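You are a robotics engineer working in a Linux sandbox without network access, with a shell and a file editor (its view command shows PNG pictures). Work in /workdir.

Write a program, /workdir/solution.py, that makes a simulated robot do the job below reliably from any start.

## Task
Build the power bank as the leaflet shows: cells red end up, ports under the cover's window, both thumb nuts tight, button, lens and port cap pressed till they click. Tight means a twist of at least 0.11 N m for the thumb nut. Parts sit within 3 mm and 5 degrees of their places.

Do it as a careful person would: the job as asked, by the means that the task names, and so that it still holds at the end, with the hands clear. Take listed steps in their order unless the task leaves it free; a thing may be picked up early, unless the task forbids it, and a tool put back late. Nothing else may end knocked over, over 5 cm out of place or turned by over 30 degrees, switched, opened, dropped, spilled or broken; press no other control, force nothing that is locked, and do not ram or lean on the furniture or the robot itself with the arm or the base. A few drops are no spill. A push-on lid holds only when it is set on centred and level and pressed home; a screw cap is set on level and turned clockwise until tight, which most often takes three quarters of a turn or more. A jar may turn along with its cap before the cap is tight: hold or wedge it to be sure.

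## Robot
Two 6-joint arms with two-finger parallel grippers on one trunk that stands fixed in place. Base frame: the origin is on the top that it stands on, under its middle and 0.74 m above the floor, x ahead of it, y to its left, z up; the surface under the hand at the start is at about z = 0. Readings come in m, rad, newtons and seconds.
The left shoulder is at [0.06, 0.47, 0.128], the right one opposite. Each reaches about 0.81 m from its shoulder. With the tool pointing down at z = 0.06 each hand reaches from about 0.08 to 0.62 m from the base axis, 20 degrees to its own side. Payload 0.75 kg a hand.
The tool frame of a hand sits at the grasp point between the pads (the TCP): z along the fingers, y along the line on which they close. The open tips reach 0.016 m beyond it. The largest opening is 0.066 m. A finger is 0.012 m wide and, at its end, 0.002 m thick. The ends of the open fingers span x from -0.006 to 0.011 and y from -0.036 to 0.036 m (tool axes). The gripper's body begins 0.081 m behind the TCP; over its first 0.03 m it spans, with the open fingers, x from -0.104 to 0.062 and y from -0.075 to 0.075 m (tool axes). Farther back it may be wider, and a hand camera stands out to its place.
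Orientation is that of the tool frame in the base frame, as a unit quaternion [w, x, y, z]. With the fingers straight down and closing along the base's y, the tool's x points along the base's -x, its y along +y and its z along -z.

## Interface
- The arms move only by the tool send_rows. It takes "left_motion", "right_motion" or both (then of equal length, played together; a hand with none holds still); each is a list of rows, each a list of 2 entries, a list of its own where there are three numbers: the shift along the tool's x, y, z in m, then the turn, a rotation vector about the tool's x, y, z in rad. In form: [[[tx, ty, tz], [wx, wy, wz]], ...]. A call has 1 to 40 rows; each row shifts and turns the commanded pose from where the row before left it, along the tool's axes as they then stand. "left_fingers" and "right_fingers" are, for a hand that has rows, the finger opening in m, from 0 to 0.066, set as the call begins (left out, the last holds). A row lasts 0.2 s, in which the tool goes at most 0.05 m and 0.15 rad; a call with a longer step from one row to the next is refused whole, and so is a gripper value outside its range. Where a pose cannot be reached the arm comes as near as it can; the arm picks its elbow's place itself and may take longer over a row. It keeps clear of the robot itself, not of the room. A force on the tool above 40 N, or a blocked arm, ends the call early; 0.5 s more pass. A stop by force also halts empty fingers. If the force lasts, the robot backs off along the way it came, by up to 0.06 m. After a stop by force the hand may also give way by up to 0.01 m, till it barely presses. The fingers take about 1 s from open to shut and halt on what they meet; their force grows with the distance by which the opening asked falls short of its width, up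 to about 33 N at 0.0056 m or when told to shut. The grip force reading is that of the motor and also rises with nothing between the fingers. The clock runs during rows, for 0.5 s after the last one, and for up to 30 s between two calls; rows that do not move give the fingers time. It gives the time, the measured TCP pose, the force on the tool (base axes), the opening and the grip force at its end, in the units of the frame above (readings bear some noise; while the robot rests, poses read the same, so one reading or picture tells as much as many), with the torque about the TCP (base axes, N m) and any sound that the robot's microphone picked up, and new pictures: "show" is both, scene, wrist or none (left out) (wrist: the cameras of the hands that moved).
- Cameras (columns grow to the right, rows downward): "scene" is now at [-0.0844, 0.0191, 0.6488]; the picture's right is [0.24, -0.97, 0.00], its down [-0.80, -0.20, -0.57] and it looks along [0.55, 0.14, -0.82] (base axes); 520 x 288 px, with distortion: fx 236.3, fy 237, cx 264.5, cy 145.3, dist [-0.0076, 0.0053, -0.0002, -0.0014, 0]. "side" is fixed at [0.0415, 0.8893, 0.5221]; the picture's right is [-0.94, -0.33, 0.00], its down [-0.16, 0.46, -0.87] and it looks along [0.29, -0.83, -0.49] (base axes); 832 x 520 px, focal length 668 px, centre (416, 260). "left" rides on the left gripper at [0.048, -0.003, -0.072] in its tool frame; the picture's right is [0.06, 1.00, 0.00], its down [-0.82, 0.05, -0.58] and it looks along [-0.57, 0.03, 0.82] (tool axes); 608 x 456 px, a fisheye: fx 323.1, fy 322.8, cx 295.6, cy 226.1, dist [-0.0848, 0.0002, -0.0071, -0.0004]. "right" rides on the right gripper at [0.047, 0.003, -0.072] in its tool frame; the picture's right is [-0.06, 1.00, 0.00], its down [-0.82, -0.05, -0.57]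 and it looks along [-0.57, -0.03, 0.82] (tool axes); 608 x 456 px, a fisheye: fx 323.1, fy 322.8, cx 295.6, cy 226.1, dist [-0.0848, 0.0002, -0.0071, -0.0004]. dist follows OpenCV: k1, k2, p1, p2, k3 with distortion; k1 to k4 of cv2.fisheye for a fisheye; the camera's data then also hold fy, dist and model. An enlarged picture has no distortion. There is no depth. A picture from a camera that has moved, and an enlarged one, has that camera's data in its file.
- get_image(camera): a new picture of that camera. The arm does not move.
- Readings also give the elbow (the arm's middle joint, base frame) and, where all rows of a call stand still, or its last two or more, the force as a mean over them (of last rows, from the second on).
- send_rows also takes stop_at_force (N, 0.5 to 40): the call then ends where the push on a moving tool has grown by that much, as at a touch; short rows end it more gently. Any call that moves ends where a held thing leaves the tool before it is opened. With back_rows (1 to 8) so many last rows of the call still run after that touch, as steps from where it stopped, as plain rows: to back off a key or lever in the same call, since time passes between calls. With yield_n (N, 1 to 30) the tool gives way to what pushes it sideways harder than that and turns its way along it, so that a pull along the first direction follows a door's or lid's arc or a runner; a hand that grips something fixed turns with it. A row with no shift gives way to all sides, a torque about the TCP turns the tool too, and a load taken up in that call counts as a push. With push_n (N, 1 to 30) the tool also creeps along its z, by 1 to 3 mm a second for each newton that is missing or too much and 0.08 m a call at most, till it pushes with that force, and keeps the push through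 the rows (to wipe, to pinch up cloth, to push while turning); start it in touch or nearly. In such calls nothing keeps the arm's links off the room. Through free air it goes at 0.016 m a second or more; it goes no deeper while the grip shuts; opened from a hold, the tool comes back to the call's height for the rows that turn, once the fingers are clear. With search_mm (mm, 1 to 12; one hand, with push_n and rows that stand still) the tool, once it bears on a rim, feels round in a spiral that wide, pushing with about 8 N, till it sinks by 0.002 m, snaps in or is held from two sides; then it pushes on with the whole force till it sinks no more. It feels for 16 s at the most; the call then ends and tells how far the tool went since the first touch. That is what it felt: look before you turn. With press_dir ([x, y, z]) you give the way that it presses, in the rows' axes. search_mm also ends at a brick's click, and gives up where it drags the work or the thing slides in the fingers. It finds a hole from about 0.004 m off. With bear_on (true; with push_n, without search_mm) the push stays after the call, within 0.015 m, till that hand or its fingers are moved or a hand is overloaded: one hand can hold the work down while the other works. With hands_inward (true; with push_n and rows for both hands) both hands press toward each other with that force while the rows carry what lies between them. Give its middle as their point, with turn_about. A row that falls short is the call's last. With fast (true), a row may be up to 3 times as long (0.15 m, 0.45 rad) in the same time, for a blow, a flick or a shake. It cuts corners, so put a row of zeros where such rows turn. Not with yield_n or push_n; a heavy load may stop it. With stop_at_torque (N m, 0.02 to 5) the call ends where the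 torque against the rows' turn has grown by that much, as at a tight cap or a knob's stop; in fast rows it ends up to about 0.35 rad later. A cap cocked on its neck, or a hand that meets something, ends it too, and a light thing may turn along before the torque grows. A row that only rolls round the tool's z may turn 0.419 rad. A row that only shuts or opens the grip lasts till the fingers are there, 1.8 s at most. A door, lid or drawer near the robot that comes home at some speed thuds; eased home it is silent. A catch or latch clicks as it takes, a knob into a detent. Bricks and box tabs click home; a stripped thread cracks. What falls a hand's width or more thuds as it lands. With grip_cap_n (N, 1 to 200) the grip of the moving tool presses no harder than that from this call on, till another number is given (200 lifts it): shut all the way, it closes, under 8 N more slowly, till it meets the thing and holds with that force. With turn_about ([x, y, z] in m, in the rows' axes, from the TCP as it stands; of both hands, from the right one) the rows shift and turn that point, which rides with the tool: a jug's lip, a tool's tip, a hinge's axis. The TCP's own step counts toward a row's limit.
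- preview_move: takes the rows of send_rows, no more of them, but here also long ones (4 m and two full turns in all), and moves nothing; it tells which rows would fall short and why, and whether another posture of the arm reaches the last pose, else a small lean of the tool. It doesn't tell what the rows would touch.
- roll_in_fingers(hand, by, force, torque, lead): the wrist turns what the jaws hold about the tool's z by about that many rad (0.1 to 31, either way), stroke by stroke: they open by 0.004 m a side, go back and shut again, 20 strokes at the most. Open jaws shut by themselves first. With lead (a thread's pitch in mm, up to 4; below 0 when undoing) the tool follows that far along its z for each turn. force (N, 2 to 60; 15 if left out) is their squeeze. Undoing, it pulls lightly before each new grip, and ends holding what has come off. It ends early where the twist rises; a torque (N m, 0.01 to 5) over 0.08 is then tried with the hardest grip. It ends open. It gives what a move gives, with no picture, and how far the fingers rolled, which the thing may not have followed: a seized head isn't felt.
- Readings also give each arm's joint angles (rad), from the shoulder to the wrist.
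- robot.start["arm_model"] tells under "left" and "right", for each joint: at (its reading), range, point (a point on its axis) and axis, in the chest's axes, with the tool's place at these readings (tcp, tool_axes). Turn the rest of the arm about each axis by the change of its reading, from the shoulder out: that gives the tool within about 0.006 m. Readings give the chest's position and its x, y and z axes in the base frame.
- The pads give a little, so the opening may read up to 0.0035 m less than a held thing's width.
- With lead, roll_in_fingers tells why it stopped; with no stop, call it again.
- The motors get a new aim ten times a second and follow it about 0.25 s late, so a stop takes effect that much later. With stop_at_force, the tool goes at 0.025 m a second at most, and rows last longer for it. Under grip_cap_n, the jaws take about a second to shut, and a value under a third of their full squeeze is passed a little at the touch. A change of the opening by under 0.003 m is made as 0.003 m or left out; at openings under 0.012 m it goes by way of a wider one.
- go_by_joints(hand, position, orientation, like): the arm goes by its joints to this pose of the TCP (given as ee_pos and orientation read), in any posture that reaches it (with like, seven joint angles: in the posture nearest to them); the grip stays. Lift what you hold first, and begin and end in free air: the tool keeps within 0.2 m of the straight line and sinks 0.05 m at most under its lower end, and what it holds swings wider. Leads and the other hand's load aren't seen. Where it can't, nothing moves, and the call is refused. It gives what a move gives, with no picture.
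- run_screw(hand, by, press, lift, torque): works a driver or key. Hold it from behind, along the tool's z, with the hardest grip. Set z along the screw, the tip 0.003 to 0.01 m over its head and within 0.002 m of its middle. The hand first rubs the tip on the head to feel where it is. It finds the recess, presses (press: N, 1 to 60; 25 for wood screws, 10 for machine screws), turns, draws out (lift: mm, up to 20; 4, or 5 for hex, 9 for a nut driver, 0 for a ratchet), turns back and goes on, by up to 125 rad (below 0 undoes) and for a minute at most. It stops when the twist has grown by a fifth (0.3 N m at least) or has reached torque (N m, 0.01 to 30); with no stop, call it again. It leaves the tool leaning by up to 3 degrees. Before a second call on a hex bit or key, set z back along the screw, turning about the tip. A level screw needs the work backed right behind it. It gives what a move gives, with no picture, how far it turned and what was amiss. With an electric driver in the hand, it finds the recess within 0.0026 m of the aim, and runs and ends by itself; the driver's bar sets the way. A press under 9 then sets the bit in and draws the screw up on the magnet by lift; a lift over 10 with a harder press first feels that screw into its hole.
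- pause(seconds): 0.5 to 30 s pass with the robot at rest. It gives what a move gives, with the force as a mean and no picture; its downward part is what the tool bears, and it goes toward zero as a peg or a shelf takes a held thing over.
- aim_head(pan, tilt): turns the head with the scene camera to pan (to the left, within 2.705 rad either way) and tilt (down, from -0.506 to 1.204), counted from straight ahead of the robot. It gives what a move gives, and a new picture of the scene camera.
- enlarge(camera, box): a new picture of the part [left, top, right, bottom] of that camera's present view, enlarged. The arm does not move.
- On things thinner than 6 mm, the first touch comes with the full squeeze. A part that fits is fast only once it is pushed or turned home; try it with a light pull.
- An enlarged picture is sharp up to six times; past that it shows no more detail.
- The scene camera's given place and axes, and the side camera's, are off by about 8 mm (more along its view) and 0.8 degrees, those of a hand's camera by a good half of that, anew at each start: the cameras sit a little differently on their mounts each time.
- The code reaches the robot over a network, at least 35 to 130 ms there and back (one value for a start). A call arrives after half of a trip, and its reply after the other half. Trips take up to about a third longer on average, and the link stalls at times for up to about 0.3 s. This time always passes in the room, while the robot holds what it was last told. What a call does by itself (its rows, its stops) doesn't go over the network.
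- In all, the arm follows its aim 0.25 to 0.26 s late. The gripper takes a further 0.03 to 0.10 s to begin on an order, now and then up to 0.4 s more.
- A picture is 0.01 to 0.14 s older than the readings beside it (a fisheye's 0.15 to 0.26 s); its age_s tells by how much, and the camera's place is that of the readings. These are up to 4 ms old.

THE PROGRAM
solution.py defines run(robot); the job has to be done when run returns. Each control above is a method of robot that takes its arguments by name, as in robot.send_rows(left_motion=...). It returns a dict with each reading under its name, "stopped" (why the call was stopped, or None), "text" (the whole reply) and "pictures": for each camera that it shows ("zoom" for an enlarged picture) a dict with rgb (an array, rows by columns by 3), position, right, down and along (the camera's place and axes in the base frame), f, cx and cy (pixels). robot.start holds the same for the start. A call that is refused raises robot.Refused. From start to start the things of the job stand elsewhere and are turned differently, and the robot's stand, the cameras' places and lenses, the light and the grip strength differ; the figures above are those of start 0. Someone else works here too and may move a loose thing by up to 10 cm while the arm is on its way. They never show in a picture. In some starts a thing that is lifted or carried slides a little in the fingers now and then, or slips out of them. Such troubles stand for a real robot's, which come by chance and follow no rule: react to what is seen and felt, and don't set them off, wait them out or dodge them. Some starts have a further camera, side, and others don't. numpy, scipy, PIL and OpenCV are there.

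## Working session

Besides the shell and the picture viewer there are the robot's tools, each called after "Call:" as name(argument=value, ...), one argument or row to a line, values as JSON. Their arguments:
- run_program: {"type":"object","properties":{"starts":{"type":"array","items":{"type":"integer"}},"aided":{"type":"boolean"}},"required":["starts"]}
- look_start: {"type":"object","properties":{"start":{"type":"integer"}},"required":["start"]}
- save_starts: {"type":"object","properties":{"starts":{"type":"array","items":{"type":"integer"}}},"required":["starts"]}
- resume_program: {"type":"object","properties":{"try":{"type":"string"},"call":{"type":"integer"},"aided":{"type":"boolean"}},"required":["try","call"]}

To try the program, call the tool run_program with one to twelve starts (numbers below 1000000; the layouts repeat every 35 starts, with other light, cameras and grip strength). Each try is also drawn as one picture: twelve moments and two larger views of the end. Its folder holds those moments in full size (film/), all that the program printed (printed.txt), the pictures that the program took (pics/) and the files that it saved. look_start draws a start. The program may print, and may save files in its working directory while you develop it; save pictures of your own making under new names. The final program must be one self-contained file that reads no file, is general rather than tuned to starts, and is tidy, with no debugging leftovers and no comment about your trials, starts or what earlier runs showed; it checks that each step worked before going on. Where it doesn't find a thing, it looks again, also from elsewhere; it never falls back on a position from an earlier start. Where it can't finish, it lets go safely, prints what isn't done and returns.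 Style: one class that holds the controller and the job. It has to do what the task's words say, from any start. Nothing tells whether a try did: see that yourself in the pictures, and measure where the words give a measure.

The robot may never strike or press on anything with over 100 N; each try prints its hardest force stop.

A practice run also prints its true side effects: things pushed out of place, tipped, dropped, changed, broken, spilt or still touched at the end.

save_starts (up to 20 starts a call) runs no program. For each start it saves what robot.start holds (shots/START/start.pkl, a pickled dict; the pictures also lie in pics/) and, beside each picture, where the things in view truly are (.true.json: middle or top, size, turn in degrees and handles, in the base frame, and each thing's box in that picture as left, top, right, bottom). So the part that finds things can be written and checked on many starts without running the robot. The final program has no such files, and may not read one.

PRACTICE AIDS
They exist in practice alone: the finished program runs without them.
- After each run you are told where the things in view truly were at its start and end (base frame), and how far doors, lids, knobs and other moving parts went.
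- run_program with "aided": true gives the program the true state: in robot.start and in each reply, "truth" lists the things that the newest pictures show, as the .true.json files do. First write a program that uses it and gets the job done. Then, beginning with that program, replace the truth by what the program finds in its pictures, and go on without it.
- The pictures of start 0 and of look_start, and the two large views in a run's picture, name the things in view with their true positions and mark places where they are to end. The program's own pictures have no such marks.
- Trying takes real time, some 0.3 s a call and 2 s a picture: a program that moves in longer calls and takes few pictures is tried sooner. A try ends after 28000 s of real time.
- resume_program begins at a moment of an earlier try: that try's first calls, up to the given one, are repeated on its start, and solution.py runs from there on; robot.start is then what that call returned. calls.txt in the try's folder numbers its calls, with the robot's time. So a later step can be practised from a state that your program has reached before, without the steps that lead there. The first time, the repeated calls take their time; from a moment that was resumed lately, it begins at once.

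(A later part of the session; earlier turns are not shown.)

```bash
cd /workdir; python3 -c "
import numpy, scipy, cv2, PIL
print(numpy.__version__, scipy.__version__, cv2.__version__, PIL.__version__)
"; python3 -c "import matplotlib" ; python3 -c "import torch"; which gcc g++ ; mkdir -p tmp; cat > tmp/m.py <<'E'
import cv2,numpy as np,glob,sys
ims=[cv2.imread(f'shots/{i}/pics/000_side.png') for i in range(12)]
ims=[cv2.resize(i,(624,390)) for i in ims]
cv2.imwrite('tmp/m0.png',np.vstack([np.hstack(ims[i*3:i*3+3]) for i in range(4)]))
ims=[cv2.imread(f'shots/{i}/pics/000_scene.png') for i in range(12)]
cv2.imwrite('tmp/m1.png',np.vstack([np.hstack(ims[i*3:i*3+3]) for i in range(4)]))
E
python3 tmp/m.py
python3 - <<'E'
import json,glob
for s in range(35):
    th={}
    L=[]
    for f in glob.glob(f'/workdir/shots/{s}/pics/*.true.json'):
        for t in json.load(open(f))['things']:
            k=(t['name'],tuple(t['centre']))
            if k not in th: th[k]=t
    print('--',s)
    print('; '.join(f"{k[0]} {k[1]} {t['yaw']:.0f}/{t['tilt']}" for k,t in sorted(th.items()) if not(k[0]=='cell' and t['tilt']==0 and abs(t['yaw']+90)<0.1 and False)))
E
```

```text
2.3.5 1.16.1 4.12.0 12.3.0
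-- 0
cell (0.248, 0.29, 0.041) -90/0; cell (0.248, 0.34, 0.041) -90/0; cell (0.248, 0.39, 0.041) -90/0; cell (0.264, 0.478, 0.041) 172/0; cell (0.3, 0.29, 0.041) -90/0; cell (0.3, 0.34, 0.041) -90/0; cell (0.3, 0.39, 0.041) -90/0; cell (0.3, 0.44, 0.041) -90/0; cell cage (0.456, 0.183, 0.028) -122/0; charger board (0.331, 0.01, 0.026) -90/0; contact plate (0.251, 0.01, 0.022) -90/0; orange case (0.413, 0.405, 0.054) -90/0; spacer (0.215, -0.084, 0.014) 175/0; spacer (0.325, -0.149, 0.006) -97/0; thumb nut (0.241, -0.15, 0.009) -64/42; top cover (0.418, 0.01, 0.026) -90/0
-- 1
cell (0.229, 0.468, 0.041) -143/0; cell (0.248, 0.29, 0.041) -90/0; cell (0.248, 0.34, 0.041) -90/0; cell (0.248, 0.39, 0.041) -90/0; cell (0.3, 0.29, 0.041) -90/0; cell (0.3, 0.34, 0.041) -90/0; cell (0.3, 0.39, 0.041) -90/0; cell (0.3, 0.44, 0.041) -90/0; cell cage (0.454, 0.25, 0.028) 118/0; charger board (0.331, 0.01, 0.026) -90/0; contact plate (0.251, 0.01, 0.022) -90/0; orange case (0.413, 0.405, 0.054) -90/0; spacer (0.212, -0.12, 0.014) 58/0; spacer (0.26, -0.106, 0.014) -40/0; thumb nut (0.308, -0.15, 0.007) -61/0; top cover (0.418, 0.01, 0.026) -90/0
-- 2
cell (0.248, 0.29, 0.041) -90/0; cell (0.248, 0.34, 0.041) -90/0; cell (0.248, 0.39, 0.041) -90/0; cell (0.248, 0.44, 0.041) -90/0; cell (0.3, 0.34, 0.041) -90/0; cell (0.3, 0.39, 0.041) -90/0; cell (0.3, 0.44, 0.041) -90/0; cell (0.342, 0.291, 0.041) 179/0; cell cage (0.404, 0.213, 0.028) 177/0; charger board (0.331, 0.01, 0.026) -90/0; contact plate (0.251, 0.01, 0.022) -90/0; orange case (0.451, 0.405, 0.054) 107/0; spacer (0.212, -0.114, 0.014) 161/0; spacer (0.29, -0.136, 0.014) 154/0; thumb nut (0.209, -0.076, 0.015) -87/0; top cover (0.418, 0.01, 0.026) -90/0
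-- 3
cell (0.248, 0.34, 0.041) -90/0; cell (0.248, 0.39, 0.041) -90/0; cell (0.248, 0.44, 0.041) -90/0; cell (0.248, 0.49, 0.041) -90/0; cell (0.297, 0.304, 0.041) 79/0; cell (0.3, 0.39, 0.041) -90/0; cell (0.3, 0.44, 0.041) -90/0; cell (0.3, 0.49, 0.041) -90/0; cell cage (0.418, 0.32, 0.028) -90/0; charger board (0.331, 0.06, 0.026) -90/0; contact plate (0.251, 0.06, 0.022) -90/0; orange case (0.413, 0.455, 0.054) -90/0; spacer (0.329, -0.053, 0.014) -91/0; spacer (0.337, -0.098, 0.006) -16/0; thumb nut (0.264, -0.077, 0.015) 41/0; top cover (0.418, 0.06, 0.026) -90/0
-- 4
cell (0.214, 0.327, 0.041) 3/0; cell (0.224, 0.279, 0.041) -63/0; cell (0.248, 0.39, 0.041) -90/0; cell (0.248, 0.44, 0.041) -90/0; cell (0.289, 0.271, 0.041) 90/0; cell (0.3, 0.34, 0.041) -90/0; cell (0.3, 0.39, 0.041) -90/0; cell (0.3, 0.44, 0.041) -90/0; cell cage (0.418, 0.27, 0.028) -90/0; charger board (0.331, 0.01, 0.026) -90/0; contact plate (0.251, 0.01, 0.022) -90/0; orange case (0.413, 0.405, 0.054) -90/0; spacer (0.226, -0.148, 0.006) -120/0; spacer (0.337, -0.085, 0.014) 3/0; thumb nut (0.297, -0.135, 0.015) -8/0; top cover (0.418, 0.01, 0.026) -90/0
-- 5
cell (0.215, 0.432, 0.041) 95/0; cell (0.248, 0.34, 0.041) -90/0; cell (0.248, 0.39, 0.041) -90/0; cell (0.285, 0.263, 0.041) -109/0; cell (0.3, 0.34, 0.041) -90/0; cell (0.3, 0.39, 0.041) -90/0; cell (0.3, 0.44, 0.041) -90/0; cell (0.329, 0.26, 0.041) 176/0; cell cage (0.418, 0.27, 0.028) -90/0; charger board (0.331, 0.01, 0.026) -90/0; contact plate (0.251, 0.01, 0.022) -90/0; orange case (0.413, 0.405, 0.054) -90/0; spacer (0.209, -0.115, 0.014) 72/0; spacer (0.225, -0.074, 0.014) -112/0; thumb nut (0.305, -0.127, 0.015) 5/0; top cover (0.418, 0.01, 0.026) -90/0
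-- 6
cell (0.239, 0.469, 0.041) -2/0; cell (0.248, 0.34, 0.041) -90/0; cell (0.248, 0.39, 0.041) -90/0; cell (0.278, 0.305, 0.041) -134/0; cell (0.3, 0.34, 0.041) -90/0; cell (0.3, 0.39, 0.041) -90/0; cell (0.328, 0.28, 0.041) 5/0; cell (0.337, 0.469, 0.041) 103/0; cell cage (0.418, 0.27, 0.028) -90/0; charger board (0.331, 0.01, 0.026) -90/0; contact plate (0.251, 0.01, 0.022) -90/0; orange case (0.413, 0.405, 0.054) -90/0; spacer (0.232, -0.115, 0.014) -130/0; spacer (0.327, -0.103, 0.014) 163/0; thumb nut (0.293, -0.136, 0.015) -106/0; top cover (0.418, 0.01, 0.026) -90/0
-- 7
cell (0.248, 0.29, 0.041) -90/0; cell (0.248, 0.34, 0.041) -90/0; cell (0.248, 0.39, 0.041) -90/0; cell (0.278, 0.477, 0.041) -171/0; cell (0.3, 0.34, 0.041) -90/0; cell (0.3, 0.39, 0.041) -90/0; cell (0.3, 0.44, 0.041) -90/0; cell (0.321, 0.285, 0.041) -159/0; cell cage (0.442, 0.265, 0.028) -77/0; charger board (0.331, 0.01, 0.026) -90/0; contact plate (0.251, 0.01, 0.022) -90/0; orange case (0.413, 0.405, 0.054) -90/0; spacer (0.24, -0.15, 0.006) 0/90; spacer (0.312, -0.12, 0.014) -170/0; thumb nut (0.254, -0.074, 0.015) 11/0; top cover (0.418, 0.01, 0.026) -90/0
-- 8
cell (0.248, 0.34, 0.041) -90/0; cell (0.248, 0.39, 0.041) -90/0; cell (0.248, 0.44, 0.041) -90/0; cell (0.26, 0.516, 0.041) 142/0; cell (0.3, 0.34, 0.041) -90/0; cell (0.3, 0.39, 0.041) -90/0; cell (0.3, 0.49, 0.041) -90/0; cell (0.332, 0.442, 0.041) 93/0; cell cage (0.448, 0.253, 0.028) -65/0; charger board (0.331, 0.06, 0.026) -90/0; contact plate (0.251, 0.06, 0.022) -90/0; orange case (0.413, 0.455, 0.054) -90/0; spacer (0.238, -0.105, 0.006) -176/0; spacer (0.275, -0.097, 0.006) 125/0; thumb nut (0.336, -0.075, 0.015) -62/0; top cover (0.418, 0.06, 0.026) -90/0
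-- 9
cell (0.248, 0.24, 0.041) -90/0; cell (0.248, 0.29, 0.041) -90/0; cell (0.248, 0.34, 0.041) -90/0; cell (0.248, 0.39, 0.041) -90/0; cell (0.3, 0.24, 0.041) -90/0; cell (0.3, 0.29, 0.041) -90/0; cell (0.3, 0.39, 0.041) -90/0; cell (0.331, 0.341, 0.041) 103/0; cell cage (0.418, 0.22, 0.028) -90/0; charger board (0.331, -0.04, 0.026) -90/0; contact plate (0.251, -0.04, 0.022) -90/0; orange case (0.421, 0.346, 0.054) -1/0; spacer (0.276, -0.197, 0.006) 174/0; spacer (0.316, -0.197, 0.006) 180/90; thumb nut (0.214, -0.136, 0.015) 7/0; top cover (0.418, -0.04, 0.026) -90/0
-- 10
cell (0.21, 0.522, 0.041) 124/0; cell (0.248, 0.34, 0.041) -90/0; cell (0.248, 0.39, 0.041) -90/0; cell (0.248, 0.44, 0.041) -90/0; cell (0.275, 0.488, 0.041) 136/0; cell (0.3, 0.34, 0.041) -90/0; cell (0.3, 0.39, 0.041) -90/0; cell (0.3, 0.44, 0.041) -90/0; cell cage (0.425, 0.313, 0.028) 38/0; charger board (0.331, 0.06, 0.026) -90/0; contact plate (0.251, 0.06, 0.022) -90/0; orange case (0.413, 0.455, 0.054) -90/0; spacer (0.305, -0.053, 0.014) -59/0; spacer (0.33, -0.1, 0.006) -122/0; thumb nut (0.224, -0.103, 0.009) -2/90; top cover (0.418, 0.06, 0.026) -90/0
-- 11
cell (0.222, 0.46, 0.041) 5/0; cell (0.248, 0.29, 0.041) -90/0; cell (0.248, 0.34, 0.041) -90/0; cell (0.248, 0.39, 0.041) -90/0; cell (0.3, 0.34, 0.041) -90/0; cell (0.3, 0.39, 0.041) -90/0; cell (0.3, 0.44, 0.041) -90/0; cell (0.327, 0.288, 0.041) -17/0; cell cage (0.456, 0.28, 0.028) -91/0; charger board (0.331, 0.01, 0.026) -90/0; contact plate (0.251, 0.01, 0.022) -90/0; orange case (0.413, 0.405, 0.054) -90/0; spacer (0.217, -0.077, 0.014) 161/0; spacer (0.324, -0.122, 0.014) 55/0; thumb nut (0.291, -0.122, 0.015) 169/0; top cover (0.418, 0.01, 0.026) -90/0
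-- 12
cell (0.222, 0.4, 0.041) -124/0; cell (0.248, 0.24, 0.041) -90/0; cell (0.248, 0.29, 0.041) -90/0; cell (0.248, 0.34, 0.041) -90/0; cell (0.3, 0.24, 0.041) -90/0; cell (0.3, 0.29, 0.041) -90/0; cell (0.3, 0.34, 0.041) -90/0; cell (0.3, 0.39, 0.041) -90/0; cell cage (0.418, 0.22, 0.028) -90/0; charger board (0.331, -0.04, 0.026) -90/0; contact plate (0.251, -0.04, 0.022) -90/0; orange case (0.413, 0.355, 0.054) -90/0; spacer (0.201, -0.134, 0.006) 88/90; spacer (0.208, -0.201, 0.006) 111/0; thumb nut (0.334, -0.202, 0.009) 179/90; top cover (0.418, -0.04, 0.026) -90/0
-- 13
cell (0.248, 0.34, 0.041) -90/0; cell (0.248, 0.39, 0.041) -90/0; cell (0.248, 0.44, 0.041) -90/0; cell (0.252, 0.573, 0.009) 0/90; cell (0.282, 0.377, 0.041) 167/0; cell (0.293, 0.305, 0.041) 20/0; cell (0.3, 0.44, 0.041) -90/0; cell (0.3, 0.49, 0.041) -90/0; cell cage (0.454, 0.426, 0.028) -121/0; charger board (0.331, 0.06, 0.026) -90/0; contact plate (0.251, 0.06, 0.022) -90/0; orange case (0.362, 0.444, 0.054) 90/0; spacer (0.201, -0.009, 0.006) 90/90; spacer (0.281, -0.017, 0.014) -27/0; thumb nut (0.316, -0.082, 0.015) 61/0; top cover (0.418, 0.06, 0.026) -90/0
-- 14
cell (0.248, 0.29, 0.041) -90/0; cell (0.248, 0.34, 0.041) -90/0; cell (0.248, 0.39, 0.041) -90/0; cell (0.248, 0.44, 0.041) -90/0; cell (0.279, 0.429, 0.041) 105/0; cell (0.3, 0.34, 0.041) -90/0; cell (0.3, 0.39, 0.041) -90/0; cell (0.339, 0.292, 0.041) 95/0; cell cage (0.437, 0.278, 0.028) -37/0; charger board (0.331, 0.01, 0.026) -90/0; contact plate (0.251, 0.01, 0.022) -90/0; orange case (0.413, 0.405, 0.054) -90/0; spacer (0.254, -0.117, 0.014) 166/0; spacer (0.293, -0.165, 0.006) 103/0; thumb nut (0.213, -0.086, 0.015) -157/0; top cover (0.418, 0.01, 0.026) -90/0
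-- 15
cell (0.234, 0.466, 0.041) 139/0; cell (0.248, 0.29, 0.041) -90/0; cell (0.248, 0.34, 0.041) -90/0; cell (0.248, 0.39, 0.041) -90/0; cell (0.279, 0.45, 0.041) -11/0; cell (0.3, 0.34, 0.041) -90/0; cell (0.3, 0.39, 0.041) -90/0; cell (0.303, 0.264, 0.041) -20/0; cell cage (0.418, 0.27, 0.028) -90/0; charger board (0.331, 0.01, 0.026) -90/0; contact plate (0.251, 0.01, 0.022) -90/0; orange case (0.413, 0.405, 0.054) -90/0; spacer (0.239, -0.137, 0.014) 13/0; spacer (0.322, -0.125, 0.014) 106/0; thumb nut (0.274, -0.103, 0.015) 134/0; top cover (0.418, 0.01, 0.026) -90/0
-- 16
cell (0.248, 0.24, 0.041) -90/0; cell (0.248, 0.29, 0.041) -90/0; cell (0.248, 0.34, 0.041) -90/0; cell (0.248, 0.39, 0.041) -90/0; cell (0.3, 0.29, 0.041) -90/0; cell (0.3, 0.39, 0.041) -90/0; cell (0.331, 0.206, 0.041) -63/0; cell (0.331, 0.342, 0.041) 171/0; cell cage (0.418, 0.22, 0.028) -90/0; charger board (0.331, -0.04, 0.026) -90/0; contact plate (0.251, -0.04, 0.022) -90/0; orange case (0.413, 0.355, 0.054) -90/0; spacer (0.2, -0.086, 0.006) 147/0; spacer (0.262, -0.163, 0.014) 37/0; thumb nut (0.318, -0.183, 0.015) -35/0; top cover (0.418, -0.04, 0.026) -90/0
-- 17
cell (0.186, 0.521, 0.009) 33/90; cell (0.248, 0.29, 0.041) -90/0; cell (0.248, 0.34, 0.041) -90/0; cell (0.264, 0.407, 0.041) -146/0; cell (0.3, 0.29, 0.041) -90/0; cell (0.3, 0.34, 0.041) -90/0; cell (0.3, 0.39, 0.041) -90/0; cell (0.334, 0.453, 0.041) -154/0; cell cage (0.407, 0.242, 0.028) -49/0; charger board (0.331, 0.01, 0.026) -90/0; contact plate (0.251, 0.01, 0.022) -90/0; orange case (0.447, 0.405, 0.054) -114/0; spacer (0.198, -0.132, 0.006) -61/0; spacer (0.246, -0.119, 0.014) -11/0; thumb nut (0.292, -0.127, 0.015) -70/0; top cover (0.418, 0.01, 0.026) -90/0
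-- 18
cell (0.224, 0.405, 0.041) -30/0; cell (0.248, 0.24, 0.041) -90/0; cell (0.248, 0.29, 0.041) -90/0; cell (0.248, 0.34, 0.041) -90/0; cell (0.3, 0.29, 0.041) -90/0; cell (0.3, 0.34, 0.041) -90/0; cell (0.3, 0.39, 0.041) -90/0; cell (0.334, 0.234, 0.041) -126/0; cell cage (0.345, 0.335, 0.028) 90/0; charger board (0.331, -0.04, 0.026) -90/0; contact plate (0.251, -0.04, 0.022) -90/0; orange case (0.413, 0.355, 0.054) -90/0; spacer (0.257, -0.129, 0.014) 48/0; spacer (0.33, -0.179, 0.014) -65/0; thumb nut (0.197, -0.082, 0.009) 90/90; top cover (0.418, -0.04, 0.026) -90/0
-- 19
cell (0.231, 0.47, 0.009) -180/90; cell (0.248, 0.24, 0.041) -90/0; cell (0.248, 0.29, 0.041) -90/0; cell (0.248, 0.34, 0.041) -90/0; cell (0.278, 0.385, 0.041) 5/0; cell (0.3, 0.24, 0.041) -90/0; cell (0.3, 0.29, 0.041) -90/0; cell (0.3, 0.34, 0.041) -90/0; cell cage (0.418, 0.22, 0.028) -90/0; charger board (0.331, -0.04, 0.026) -90/0; contact plate (0.251, -0.04, 0.022) -90/0; orange case (0.414, 0.339, 0.054) -7/0; spacer (0.237, -0.185, 0.014) 53/0; spacer (0.274, -0.17, 0.014) -28/0; thumb nut (0.295, -0.133, 0.015) -49/0; top cover (0.418, -0.04, 0.026) -90/0
-- 20
cell (0.248, 0.29, 0.041) -90/0; cell (0.248, 0.34, 0.041) -90/0; cell (0.248, 0.39, 0.041) -90/0; cell (0.262, 0.518, 0.009) -2/90; cell (0.3, 0.29, 0.041) -90/0; cell (0.3, 0.34, 0.041) -90/0; cell (0.3, 0.39, 0.041) -90/0; cell (0.3, 0.44, 0.041) -90/0; cell cage (0.418, 0.27, 0.028) -90/0; charger board (0.331, 0.01, 0.026) -90/0; contact plate (0.251, 0.01, 0.022) -90/0; orange case (0.413, 0.405, 0.054) -90/0; spacer (0.212, -0.075, 0.014) -171/0; spacer (0.261, -0.086, 0.014) 120/0; thumb nut (0.301, -0.112, 0.015) 9/0; top cover (0.418, 0.01, 0.026) -90/0
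-- 21
cell (0.213, 0.477, 0.041) 72/0; cell (0.248, 0.29, 0.041) -90/0; cell (0.248, 0.34, 0.041) -90/0; cell (0.248, 0.39, 0.041) -90/0; cell (0.27, 0.459, 0.041) 44/0; cell (0.3, 0.29, 0.041) -90/0; cell (0.3, 0.34, 0.041) -90/0; cell (0.3, 0.39, 0.041) -90/0; cell cage (0.408, 0.277, 0.028) 111/0; charger board (0.331, 0.01, 0.026) -90/0; contact plate (0.251, 0.01, 0.022) -90/0; orange case (0.413, 0.405, 0.054) -90/0; spacer (0.235, -0.148, 0.006) 92/0; spacer (0.264, -0.148, 0.006) 61/0; thumb nut (0.258, -0.108, 0.015) 116/0; top cover (0.418, 0.01, 0.026) -90/0
-- 22
cell (0.248, 0.29, 0.041) -90/0; cell (0.248, 0.34, 0.041) -90/0; cell (0.248, 0.39, 0.041) -90/0; cell (0.248, 0.44, 0.041) -90/0; cell (0.292, 0.266, 0.041) -139/0; cell (0.3, 0.34, 0.041) -90/0; cell (0.3, 0.39, 0.041) -90/0; cell (0.3, 0.44, 0.041) -90/0; cell cage (0.449, 0.294, 0.028) -173/0; charger board (0.331, 0.01, 0.026) -90/0; contact plate (0.251, 0.01, 0.022) -90/0; orange case (0.413, 0.405, 0.054) -90/0; spacer (0.221, -0.137, 0.014) -70/0; spacer (0.3, -0.15, 0.006) 78/0; thumb nut (0.331, -0.15, 0.009) 179/90; top cover (0.418, 0.01, 0.026) -90/0
-- 23
cell (0.248, 0.29, 0.041) -90/0; cell (0.248, 0.34, 0.041) -90/0; cell (0.248, 0.39, 0.041) -90/0; cell (0.267, 0.472, 0.041) 168/0; cell (0.3, 0.29, 0.041) -90/0; cell (0.3, 0.34, 0.041) -90/0; cell (0.3, 0.39, 0.041) -90/0; cell (0.3, 0.44, 0.041) -90/0; cell cage (0.418, 0.27, 0.028) -90/0; charger board (0.331, 0.01, 0.026) -90/0; contact plate (0.251, 0.01, 0.022) -90/0; orange case (0.427, 0.388, 0.054) -17/0; spacer (0.249, -0.116, 0.014) 4/0; spacer (0.299, -0.153, 0.006) 111/0; thumb nut (0.328, -0.117, 0.015) 9/0; top cover (0.418, 0.01, 0.026) -90/0
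-- 24
cell (0.218, 0.534, 0.041) 138/0; cell (0.248, 0.39, 0.041) -90/0; cell (0.248, 0.44, 0.041) -90/0; cell (0.248, 0.49, 0.041) -90/0; cell (0.3, 0.44, 0.041) -90/0; cell (0.3, 0.49, 0.041) -90/0; cell (0.3, 0.54, 0.041) -90/0; cell (0.33, 0.395, 0.041) 142/0; cell cage (0.438, 0.358, 0.028) 69/0; charger board (0.331, 0.11, 0.026) -90/0; contact plate (0.251, 0.11, 0.022) -90/0; orange case (0.413, 0.505, 0.054) -90/0; spacer (0.32, -0.023, 0.014) -133/0; spacer (0.325, 0.032, 0.014) 36/0; thumb nut (0.272, -0.049, 0.008) 15/23; top cover (0.418, 0.11, 0.026) -90/0
-- 25
cell (0.238, 0.467, 0.041) -166/0; cell (0.248, 0.29, 0.041) -90/0; cell (0.248, 0.34, 0.041) -90/0; cell (0.248, 0.39, 0.041) -90/0; cell (0.3, 0.34, 0.041) -90/0; cell (0.3, 0.39, 0.041) -90/0; cell (0.3, 0.44, 0.041) -90/0; cell (0.331, 0.28, 0.041) 69/0; cell cage (0.457, 0.296, 0.028) 69/0; charger board (0.331, 0.01, 0.026) -90/0; contact plate (0.251, 0.01, 0.022) -90/0; orange case (0.388, 0.39, 0.054) 179/0; spacer (0.227, -0.109, 0.014) 138/0; spacer (0.28, -0.118, 0.014) 4/0; thumb nut (0.227, -0.072, 0.015) -155/0; top cover (0.418, 0.01, 0.026) -90/0
-- 26
cell (0.227, 0.518, 0.009) 179/90; cell (0.248, 0.29, 0.041) -90/0; cell (0.248, 0.34, 0.041) -90/0; cell (0.248, 0.39, 0.041) -90/0; cell (0.3, 0.34, 0.041) -90/0; cell (0.3, 0.39, 0.041) -90/0; cell (0.334, 0.268, 0.041) 66/0; cell (0.34, 0.468, 0.041) -56/0; cell cage (0.418, 0.27, 0.028) -90/0; charger board (0.331, 0.01, 0.026) -90/0; contact plate (0.251, 0.01, 0.022) -90/0; orange case (0.413, 0.405, 0.054) -90/0; spacer (0.243, -0.092, 0.014) -90/0; spacer (0.3, -0.075, 0.014) -39/0; thumb nut (0.244, -0.127, 0.015) 57/0; top cover (0.418, 0.01, 0.026) -90/0
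-- 27
cell (0.237, 0.47, 0.041) -93/0; cell (0.248, 0.29, 0.041) -90/0; cell (0.248, 0.34, 0.041) -90/0; cell (0.248, 0.39, 0.041) -90/0; cell (0.3, 0.261, 0.041) -60/0; cell (0.3, 0.34, 0.041) -90/0; cell (0.3, 0.39, 0.041) -90/0; cell (0.3, 0.44, 0.041) -90/0; cell cage (0.439, 0.255, 0.028) -125/0; charger board (0.331, 0.01, 0.026) -90/0; contact plate (0.251, 0.01, 0.022) -90/0; orange case (0.396, 0.395, 0.054) 15/0; spacer (0.213, -0.075, 0.014) -179/0; spacer (0.297, -0.138, 0.014) -17/0; thumb nut (0.337, -0.105, 0.015) 61/0; top cover (0.418, 0.01, 0.026) -90/0
-- 28
cell (0.248, 0.29, 0.041) -90/0; cell (0.248, 0.34, 0.041) -90/0; cell (0.248, 0.39, 0.041) -90/0; cell (0.272, 0.519, 0.009) 0/90; cell (0.3, 0.34, 0.041) -90/0; cell (0.3, 0.44, 0.041) -90/0; cell (0.321, 0.395, 0.041) -140/0; cell (0.339, 0.277, 0.041) -34/0; cell cage (0.446, 0.289, 0.028) -151/0; charger board (0.331, 0.01, 0.026) -90/0; contact plate (0.251, 0.01, 0.022) -90/0; orange case (0.413, 0.405, 0.054) -90/0; spacer (0.254, -0.105, 0.014) 82/0; spacer (0.262, -0.132, 0.014) 56/0; thumb nut (0.319, -0.079, 0.015) 73/0; top cover (0.418, 0.01, 0.026) -90/0
-- 29
cell (0.237, 0.459, 0.041) 169/0; cell (0.248, 0.29, 0.041) -90/0; cell (0.248, 0.34, 0.041) -90/0; cell (0.248, 0.39, 0.041) -90/0; cell (0.3, 0.34, 0.041) -90/0; cell (0.3, 0.39, 0.041) -90/0; cell (0.3, 0.44, 0.041) -90/0; cell (0.336, 0.297, 0.041) 28/0; cell cage (0.448, 0.276, 0.028) 137/0; charger board (0.331, 0.01, 0.026) -90/0; contact plate (0.251, 0.01, 0.022) -90/0; orange case (0.413, 0.405, 0.054) -90/0; spacer (0.199, -0.08, 0.006) 17/0; spacer (0.208, -0.15, 0.006) -158/0; thumb nut (0.288, -0.113, 0.015) 73/0; top cover (0.418, 0.01, 0.026) -90/0
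-- 30
cell (0.218, 0.469, 0.041) 42/0; cell (0.22, 0.257, 0.041) -13/0; cell (0.248, 0.34, 0.041) -90/0; cell (0.248, 0.39, 0.041) -90/0; cell (0.3, 0.34, 0.041) -90/0; cell (0.3, 0.39, 0.041) -90/0; cell (0.316, 0.273, 0.041) 43/0; cell (0.348, 0.479, 0.041) 121/0; cell cage (0.418, 0.27, 0.028) -90/0; charger board (0.331, 0.01, 0.026) -90/0; contact plate (0.251, 0.01, 0.022) -90/0; orange case (0.422, 0.367, 0.054) -171/0; spacer (0.245, -0.12, 0.014) 92/0; spacer (0.32, -0.125, 0.014) -120/0; thumb nut (0.197, -0.086, 0.009) -88/90; top cover (0.418, 0.01, 0.026) -90/0
-- 31
cell (0.248, 0.29, 0.041) -90/0; cell (0.248, 0.34, 0.041) -90/0; cell (0.248, 0.39, 0.041) -90/0; cell (0.263, 0.476, 0.041) 44/0; cell (0.3, 0.29, 0.041) -90/0; cell (0.3, 0.34, 0.041) -90/0; cell (0.3, 0.39, 0.041) -90/0; cell (0.3, 0.44, 0.041) -90/0; cell cage (0.437, 0.27, 0.028) 13/0; charger board (0.331, 0.01, 0.026) -90/0; contact plate (0.251, 0.01, 0.022) -90/0; orange case (0.39, 0.358, 0.054) 2/0; spacer (0.199, -0.075, 0.006) 97/0; spacer (0.299, -0.131, 0.014) -139/0; thumb nut (0.245, -0.126, 0.015) 97/0; top cover (0.418, 0.01, 0.026) -90/0
-- 32
cell (0.224, 0.521, 0.009) 0/90; cell (0.248, 0.29, 0.041) -90/0; cell (0.248, 0.34, 0.041) -90/0; cell (0.248, 0.39, 0.041) -90/0; cell (0.3, 0.29, 0.041) -90/0; cell (0.3, 0.34, 0.041) -90/0; cell (0.3, 0.39, 0.041) -90/0; cell (0.3, 0.44, 0.041) -90/0; cell cage (0.418, 0.27, 0.028) -90/0; charger board (0.331, 0.01, 0.026) -90/0; contact plate (0.251, 0.01, 0.022) -90/0; orange case (0.4, 0.393, 0.054) 167/0; spacer (0.25, -0.118, 0.014) -138/0; spacer (0.263, -0.158, 0.006) -32/0; thumb nut (0.305, -0.149, 0.008) 52/23; top cover (0.418, 0.01, 0.026) -90/0
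-- 33
cell (0.24, 0.468, 0.041) -42/0; cell (0.248, 0.29, 0.041) -90/0; cell (0.248, 0.34, 0.041) -90/0; cell (0.248, 0.39, 0.041) -90/0; cell (0.293, 0.26, 0.041) 71/0; cell (0.3, 0.39, 0.041) -90/0; cell (0.325, 0.346, 0.041) -49/0; cell (0.345, 0.462, 0.041) -35/0; cell cage (0.418, 0.27, 0.028) -90/0; charger board (0.331, 0.01, 0.026) -90/0; contact plate (0.251, 0.01, 0.022) -90/0; orange case (0.413, 0.405, 0.054) -90/0; spacer (0.234, -0.114, 0.014) 172/0; spacer (0.274, -0.16, 0.006) 106/0; thumb nut (0.333, -0.092, 0.015) -90/0; top cover (0.418, 0.01, 0.026) -90/0
-- 34
cell (0.219, 0.379, 0.041) -40/0; cell (0.221, 0.576, 0.009) 179/90; cell (0.248, 0.34, 0.041) -90/0; cell (0.248, 0.44, 0.041) -90/0; cell (0.3, 0.39, 0.041) -90/0; cell (0.3, 0.44, 0.041) -90/0; cell (0.332, 0.332, 0.041) -126/0; cell (0.36, 0.49, 0.041) -90/0; cell cage (0.434, 0.318, 0.028) -71/0; charger board (0.331, 0.06, 0.026) -90/0; contact plate (0.251, 0.06, 0.022) -90/0; orange case (0.413, 0.455, 0.054) -90/0; spacer (0.233, -0.054, 0.014) 90/0; spacer (0.271, -0.098, 0.006) 0/90; thumb nut (0.308, -0.072, 0.015) -93/0; top cover (0.418, 0.06, 0.026) -90/0Traceback (most recent call last):
  File "<string>", line 1, in <module>
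    import matplotlib
ModuleNotFoundError: No module named 'matplotlib'
Traceback (most recent call last):
  File "<string>", line 1, in <module>
    import torch
ModuleNotFoundError: No module named 'torch'
which: no gcc in (/usr/local/sbin:/usr/local/bin:/usr/sbin:/usr/bin:/sbin:/bin)
which: no g++ in (/usr/local/sbin:/usr/local/bin:/usr/sbin:/usr/bin:/sbin:/bin)
```

View /workdir/tmp/m0.png

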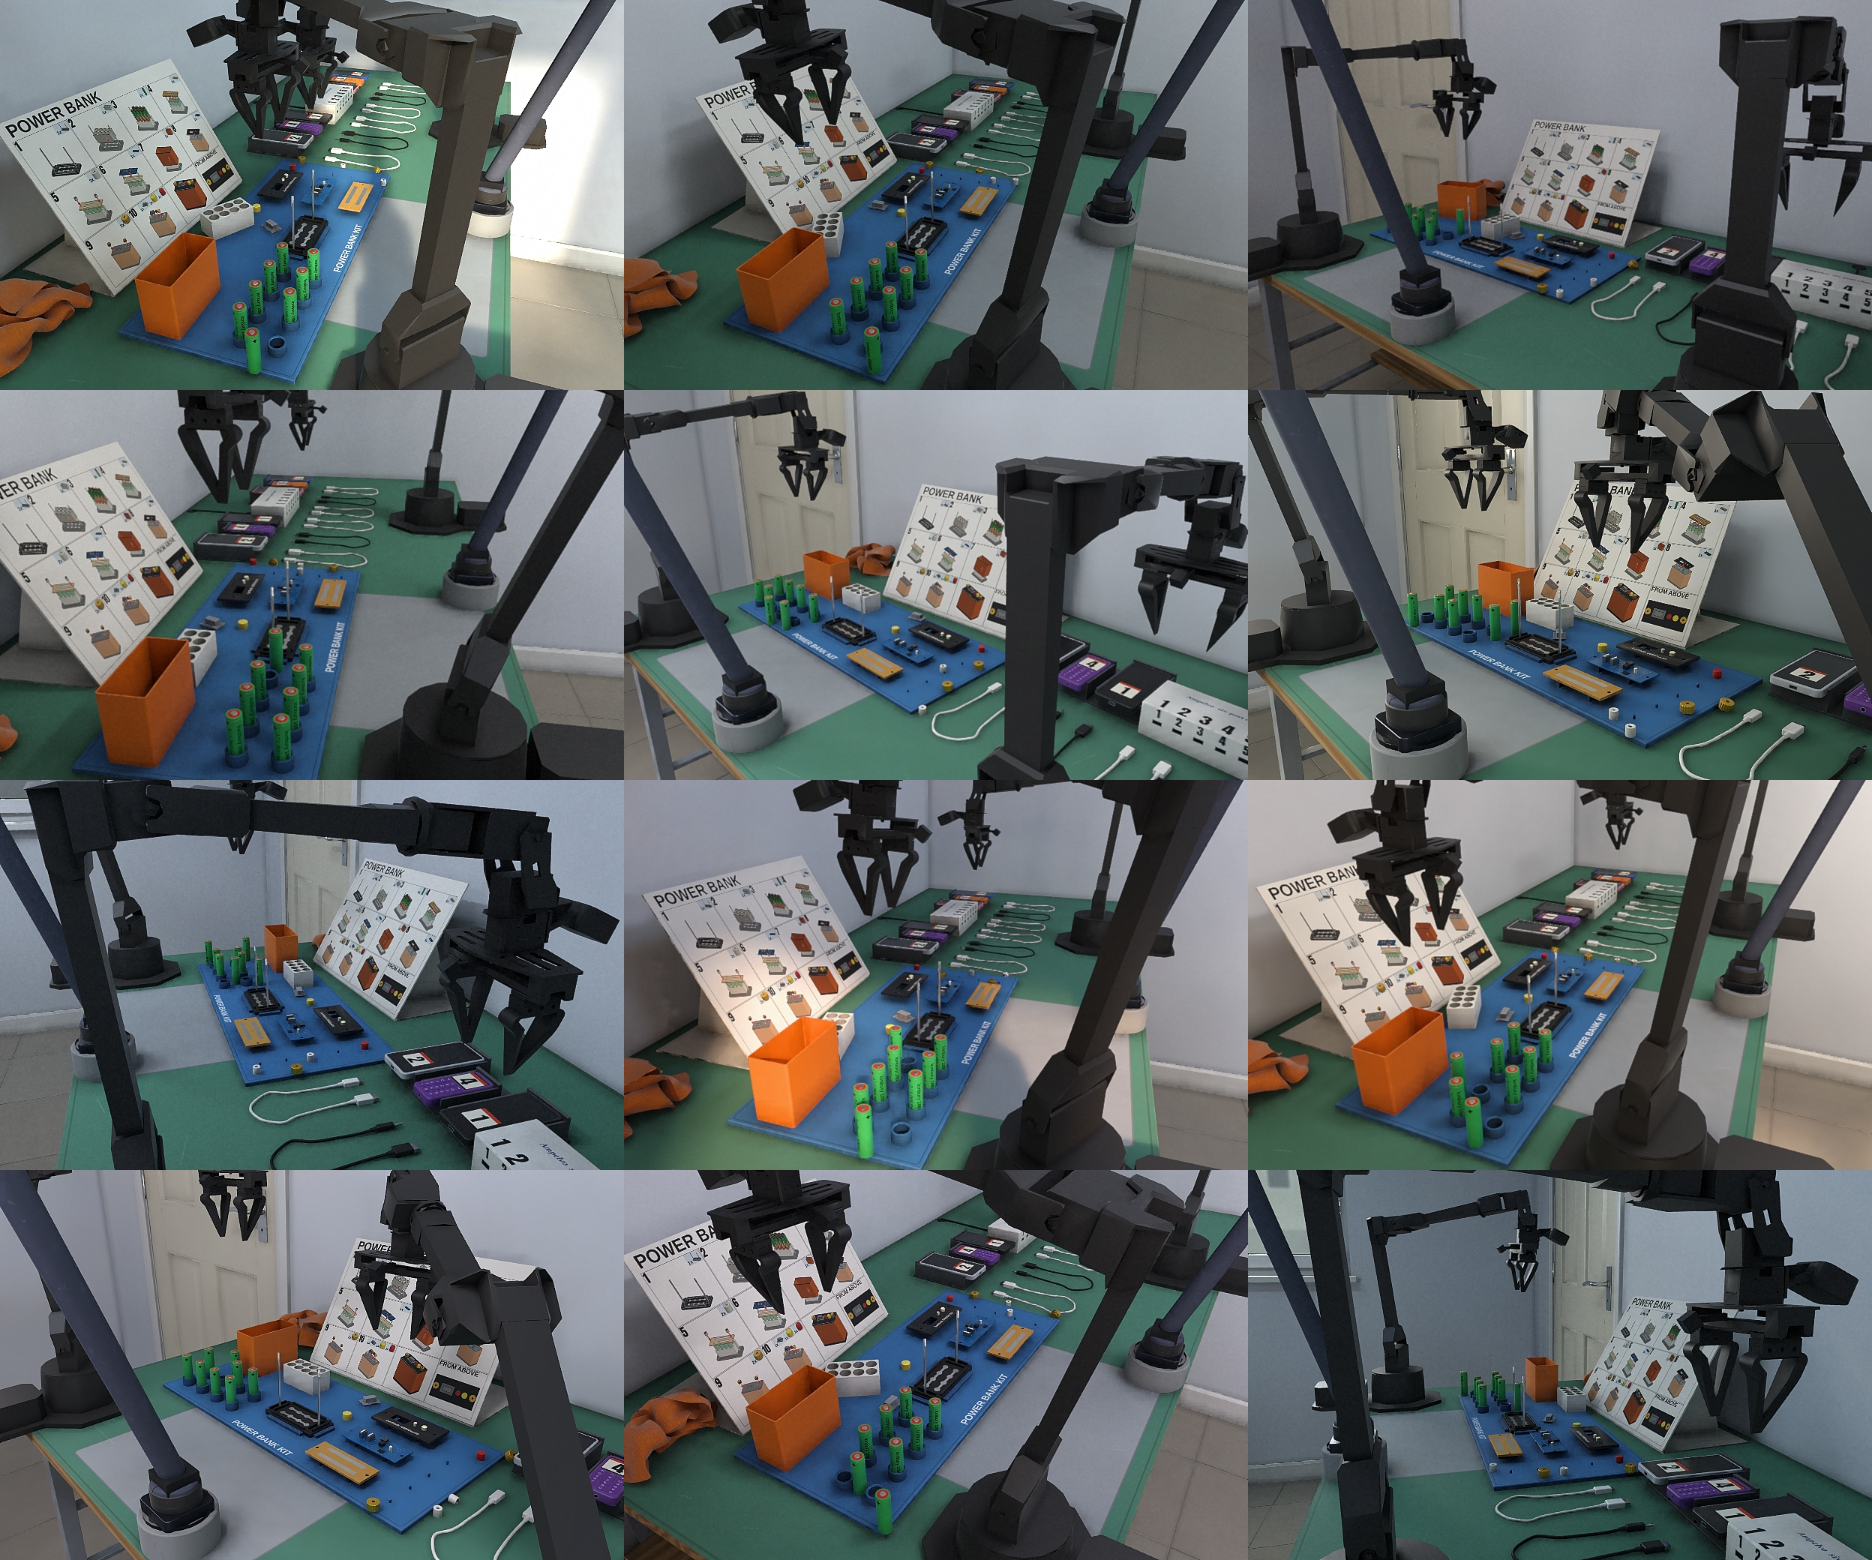

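```bash
cd /workdir; cat > solution.py <<'E'
import numpy as np, json
def run(robot):
    s=robot.start
    print({k:v for k,v in s.items() if k not in('pictures','text','arm_model')})
    for box in ([0,80,300,330],[40,170,200,290],[130,90,290,210],[90,250,250,370],[180,170,340,290],[350,210,510,360],[320,250,460,360]):
        r=robot.enlarge(camera='side',box=box)
        print(r['text'])
        print({k:(v['rgb'].shape,v['f'],v['cx'],v['cy']) for k,v in r['pictures'].items()})
    for box in ([100,220,410,456],[170,220,290,310],[270,220,400,310],[160,290,290,370],[270,290,400,370],[150,360,290,440],[270,360,410,440]):
        r=robot.enlarge(camera='left',box=box)
        print(r['text'])
        print({k:(v['rgb'].shape,v['f'],v['cx'],v['cy']) for k,v in r['pictures'].items()})
    for box in ([310,220,430,320],[250,20,420,100],[250,100,420,190],[420,0,560,140]):
        r=robot.enlarge(camera='right',box=box)
        print({k:{a:(b if a!='rgb' else b.shape) for a,b in v.items()} for k,v in r['pictures'].items()})
E
```

```text
(no output)
```

Call:
run_program(
  starts=[0],
  aided=true,
)

```text
start 0: the program ran to its end; ended at 1 s after 18 calls; force stops 0; side effects: none; picture: runs/003_start0/film.png
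truly, at the start (base frame, m): cell cage middle [0.456, 0.183, 0.028], turned -122.0 degrees; cell middle [0.264, 0.478, 0.041], turned 172.0 degrees; cell middle [0.248, 0.39, 0.041], turned -90.0 degrees; cell middle [0.248, 0.34, 0.041], turned -90.0 degrees; cell middle [0.248, 0.29, 0.041], turned -90.0 degrees; cell middle [0.3, 0.44, 0.041], turned -90.0 degrees; cell middle [0.3, 0.39, 0.041], turned -90.0 degrees; cell middle [0.3, 0.34, 0.041], turned -90.0 degrees; cell middle [0.3, 0.29, 0.041], turned -90.0 degrees; contact plate middle [0.251, 0.01, 0.022], turned -90.0 degrees; spacer middle [0.325, -0.149, 0.006], turned -97.0 degrees; spacer middle [0.215, -0.084, 0.014], turned 175.0 degrees; charger board middle [0.331, 0.01, 0.026], turned -90.0 degrees; orange case middle [0.413, 0.405, 0.054], turned -90.0 degrees; top cover middle [0.418, 0.01, 0.026], turned -90.0 degrees; thumb nut middle [0.241, -0.15, 0.009], turned -64.0 degrees
truly, at the end (base frame, m): cell cage middle [0.456, 0.183, 0.028], turned -122.0 degrees; cell middle [0.264, 0.478, 0.041], turned 172.0 degrees; cell middle [0.248, 0.39, 0.041], turned -90.0 degrees; cell middle [0.248, 0.34, 0.041], turned -90.0 degrees; cell middle [0.248, 0.29, 0.041], turned -90.0 degrees; cell middle [0.3, 0.44, 0.041], turned -90.0 degrees; cell middle [0.3, 0.39, 0.041], turned -90.0 degrees; cell middle [0.3, 0.34, 0.041], turned -90.0 degrees; cell middle [0.3, 0.29, 0.041], turned -90.0 degrees; contact plate middle [0.251, 0.01, 0.022], turned -90.0 degrees; spacer middle [0.325, -0.149, 0.006], turned -97.0 degrees; spacer middle [0.215, -0.084, 0.014], turned 175.0 degrees; charger board middle [0.331, 0.01, 0.026], turned -90.0 degrees; orange case middle [0.413, 0.405, 0.054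], turned -90.0 degrees; top cover middle [0.418, 0.01, 0.026], turned -90.0 degrees; thumb nut middle [0.241, -0.15, 0.009], turned -64.0 degrees
0.15, 0.009], 'size': [0.018, 0.018, 0.013], 'yaw': -64.0, 'tilt': 42, 'foot_top_z': [-0.004, 0.021]}]}
2.08 times; it has an f, cx and cy of its own
{'zoom': ((520, 832, 3), 1390.4, 865.3, 374.4)}
4.33 times; it has an f, cx and cy of its own
{'zoom': ((520, 832, 3), 2896.7, 1698.7, 390.0)}
4.33 times; it has an f, cx and cy of its own
{'zoom': ((520, 832, 3), 2896.7, 1308.7, 736.7)}
4.33 times; it has an f, cx and cy of its own
{'zoom': ((520, 832, 3), 2896.7, 1482.0, 43.3)}
4.33 times; it has an f, cx and cy of its own
{'zoom': ((520, 832, 3), 2896.7, 1092.0, 390.0)}
3.47 times; it has an f, cx and cy of its own
{'zoom': ((520, 832, 3), 2317.3, 367.5, 173.3)}
4.73 times; it has an f, cx and cy of its own
{'zoom': ((520, 832, 3), 3160.0, 538.9, 47.3)}
1.17 times; it has an f, cx and cy of its own
{'zoom': ((608, 608, 3), 377.9, 416.5, 63.0)}
4.57 times; it has an f, cx and cy of its own
{'zoom': ((608, 608, 3), 1476.0, 633.5, 106.7)}
4.37 times; it has an f, cx and cy of its own
{'zoom': ((608, 608, 3), 1411.7, 115.2, 119.6)}
3.87 times; it has an f, cx and cy of its own
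{'zoom': ((608, 608, 3), 1249.6, 629.6, -156.8)}
4.09 times; it has an f, cx and cy of its own
{'zoom': ((608, 608, 3), 1321.3, 114.9, -169.3)}
2.98 times; it has an f, cx and cy of its own
{'zoom': ((608, 608, 3), 963.8, 625.9, -372.2)}
3.24 times; it has an f, cx and cy of its own
{'zoom': ((608, 608, 3), 1048.4, 103.8, -403.5)}
{'zoom': {'position': array([ 0.305 , -0.027 ,  0.2941]), 'right': array([ 0.0575,  0.9983, -0.0096]), 'down': array([ 0.8195, -0.0417,  0.5716]), 'along': array([ 0.5702, -0.0407, -0.8206]), 'f': 1434.0, 'cx': -64.3, 'cy': 83.4, 'age_s': 0.192, 'rgb': (608, 608, 3)}}
{'zoom': {'position': array([ 0.305 , -0.027 ,  0.2941]), 'right': array([ 0.0575,  0.9983, -0.0095]), 'down': array([ 0.8195, -0.0417,  0.5716]), 'along': array([ 0.5702, -0.0407, -0.8206]), 'f': 875.1, 'cx': 153.1, 'cy': 864.9, 'age_s': 0.172, 'rgb': (608, 608, 3)}}
{'zoom': {'position': array([ 0.305 , -0.027 ,  0.2941]), 'right': array([ 0.0575,  0.9983, -0.0095]), 'down': array([ 0.8194, -0.0417,  0.5716]), 'along': array([ 0.5702, -0.0406, -0.8205]), 'f': 1020.2, 'cx': 155.2, 'cy': 591.2, 'age_s': 0.186, 'rgb': (608, 608, 3)}}
{'zoom': {'position': array([ 0.305 , -0.027 ,  0.2941]), 'right': array([ 0.0575,  0.9983, -0.0094]), 'down': array([ 0.8194, -0.0418,  0.5716]), 'along': array([ 0.5703, -0.0406, -0.8205]), 'f': 328.7, 'cx': -97.1, 'cy': 704.7, 'age_s': 0.199, 'rgb': (608, 608, 3)}}
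```

```bash
cd /workdir; ls -R runs/003_start0; head -c 2500 runs/003_start0/printed.txt; cat runs/003_start0/calls.txt; cd runs/003_start0/pics; python3 -c "
import cv2,glob,numpy as np
f=sorted(glob.glob('*zoom*.png'));print(f)
im=[cv2.imread(x) for x in f]
cv2.imwrite('/workdir/tmp/a.png',np.vstack([np.hstack(im[0:2]),np.hstack(im[2:4]),np.hstack(im[4:6])]))
cv2.imwrite('/workdir/tmp/b.png',np.vstack([np.hstack(im[8:11]),np.hstack(im[11:14])])[::-1,::-1])
cv2.imwrite('/workdir/tmp/c.png',np.vstack([np.hstack(im[14:16]),np.hstack(im[16:18])])[::-1,::-1])
"
```

```text
runs/003_start0:
calls.txt
film
film.png
pics
printed.txt
solution.py

runs/003_start0/film:
00_0s.png
01_0s.png
02_0s.png
03_0s.png
04_0s.png
05_0s.png
06_1s.png
07_1s.png
08_1s.png
09_1s.png
10_1s.png
11_1s.png

runs/003_start0/pics:
000_left.json
000_left.png
000_right.json
000_right.png
000_scene.json
000_scene.png
000_side.json
000_side.png
001_zoom.json
001_zoom.png
002_zoom.json
002_zoom.png
003_zoom.json
003_zoom.png
004_zoom.json
004_zoom.png
005_zoom.json
005_zoom.png
006_zoom.json
006_zoom.png
007_zoom.json
007_zoom.png
008_zoom.json
008_zoom.png
009_zoom.json
009_zoom.png
010_zoom.json
010_zoom.png
011_zoom.json
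011_zoom.png
012_zoom.json
012_zoom.png
013_zoom.json
013_zoom.png
014_zoom.json
014_zoom.png
015_zoom.json
015_zoom.png
016_zoom.json
016_zoom.png
017_zoom.json
017_zoom.png
018_zoom.json
018_zoom.png
{'stopped': None, 'clock': 0.0, 'left_ee_pos': [0.3269, 0.2625, 0.267], 'left_orientation': [-0.003, 0.0, 1.0, 0.004], 'left_ft_force': [-0.3, 0.3, 0.3], 'left_ft_torque': [0.0, -0.02, 0.02], 'left_grip_width': 0.0661, 'left_grasp_force': 0.0, 'left_joint angles': [0.661, -0.058, 0.0, 1.51, -0.002, 1.7, 0.661], 'left_elbow': [0.0929, 0.444, 0.4312], 'right_ee_pos': [0.3536, -0.0304, 0.2186], 'right_orientation': [-0.003, -0.001, 1.0, -0.006], 'right_ft_force': [1.2, 1.3, 0.5], 'right_ft_torque': [-0.11, 0.08, -0.01], 'right_grip_width': 0.0661, 'right_grasp_force': 0.2, 'right_joint angles': [0.983, 0.846, 0.0, 0.253, 0.0, 2.056, 0.979], 'right_elbow': [0.2069, -0.25, 0.282], 'chest position': [0.0002, -0.0, 0.1282], 'chest axes': [[1.0, 0.0, 0.0], [0.0, 1.0, 0.0], [0.0, 0.0, 1.0]], 'head pan, tilt': [0.248, 0.962], 'truth': [{'name': 'cell cage', 'centre': [0.456, 0.183, 0.028], 'size': [0.088, 0.046, 0.04], 'yaw': -122.0, 'tilt': 0, 'foot_top_z': [0.008, 0.048]}, {'name': 'cell', 'centre': [0.264, 0.478, 0.041], 'size': [0.018, 0.018, 0.065], 'yaw': 172.0, 'tilt': 0, 'foot_top_z': [0.008, 0.073]}, {'name': 'cell', 'centre': [0.248, 0.39, 0.041], 'size': [0.018, 0.018, 0.065], 'yaw': -90.0, 'tilt': 0, 'foot_top_z': [0.008, 0.073]}, {'name': 'cell', 'centre': [0.248, 0.34, 0.041], 'size': [0.018, 0.018, 0.065], 'yaw': -90.0, 'tilt': 0, 'foot_top_z': [0.008, 0.073]}, {'name': 'cell', 'centre': [0.248, 0.29, 0.041], 'size': [0.018, 0.018, 0.065], 'yaw': -90.0, 'tilt': 0, 'foot_top_z': [0.008, 0.073]}, {'name': 'cell', 'centre': [0.3, 0.44, 0.041], 'size': [0.018, 0.018, 0.065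], 'yaw': -90.0, 'tilt': 0, 'foot_top_z': [0.008, 0.073]}, {'name': 'cell', 'centre': [0.3, 0.39, 0.041], 'size': [0.018, 0.018, 0.065], 'yaw': -90.0, 'tilt': 0, 'foot_top_z': [0.008, 0.073]}, {'name': 'cell', 'centre': [0.3, 0.34, 0.041], 'size': [0.018, 0.018, 0.065], 'yaw': -90.0, 'tilt': 0, 'foot_top_z': [0.008, 0.073]}, {'name': 'cell', 'centre': [0.3, 0.29, 0.041], 'size': [0.018, 0.018, 0.065], 'yaw': -90.0, 'tilt': 0, 'foot_top_z': [0.008, 0.073]}, {'name': 'contact plate', 'centre': [0.251, 0.01, 0.022], 'size': [0.114, 0.044, 0.004], 'yaw': -90.0, 'tilt': 0, 'foot_top_z': [0.02, 0.024]}, {'name': 'spacer', 'centre': [0.325, -0.149, 0.006], 'size': [0.012, 0.012, 0.012], 'yaw': -97.0, 'tilt': 0, 'foot_top_z': [0.0, 0.012]}, {'name': 'spacer', 'centre': [0.215, -0.084, 0.014], 'size': [0.012, 0.012, 0.012], 'yaw': 175.0, 'tilt': 0, 'foot_top_z': [0.008, 0.02]}, {'name': 'charger 1 0.1 s enlarge
2 0.1 s enlarge
3 0.2 s enlarge
4 0.3 s enlarge
5 0.4 s enlarge
6 0.5 s enlarge
7 0.6 s enlarge
8 0.6 s enlarge
9 0.7 s enlarge
10 0.8 s enlarge
11 0.9 s enlarge
12 1.0 s enlarge
13 1.0 s enlarge
14 1.1 s enlarge
15 1.2 s enlarge
16 1.3 s enlarge
17 1.4 s enlarge
18 1.4 s enlarge
['001_zoom.png', '002_zoom.png', '003_zoom.png', '004_zoom.png', '005_zoom.png', '006_zoom.png', '007_zoom.png', '008_zoom.png', '009_zoom.png', '010_zoom.png', '011_zoom.png', '012_zoom.png', '013_zoom.png', '014_zoom.png', '015_zoom.png', '016_zoom.png', '017_zoom.png', '018_zoom.png']
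```

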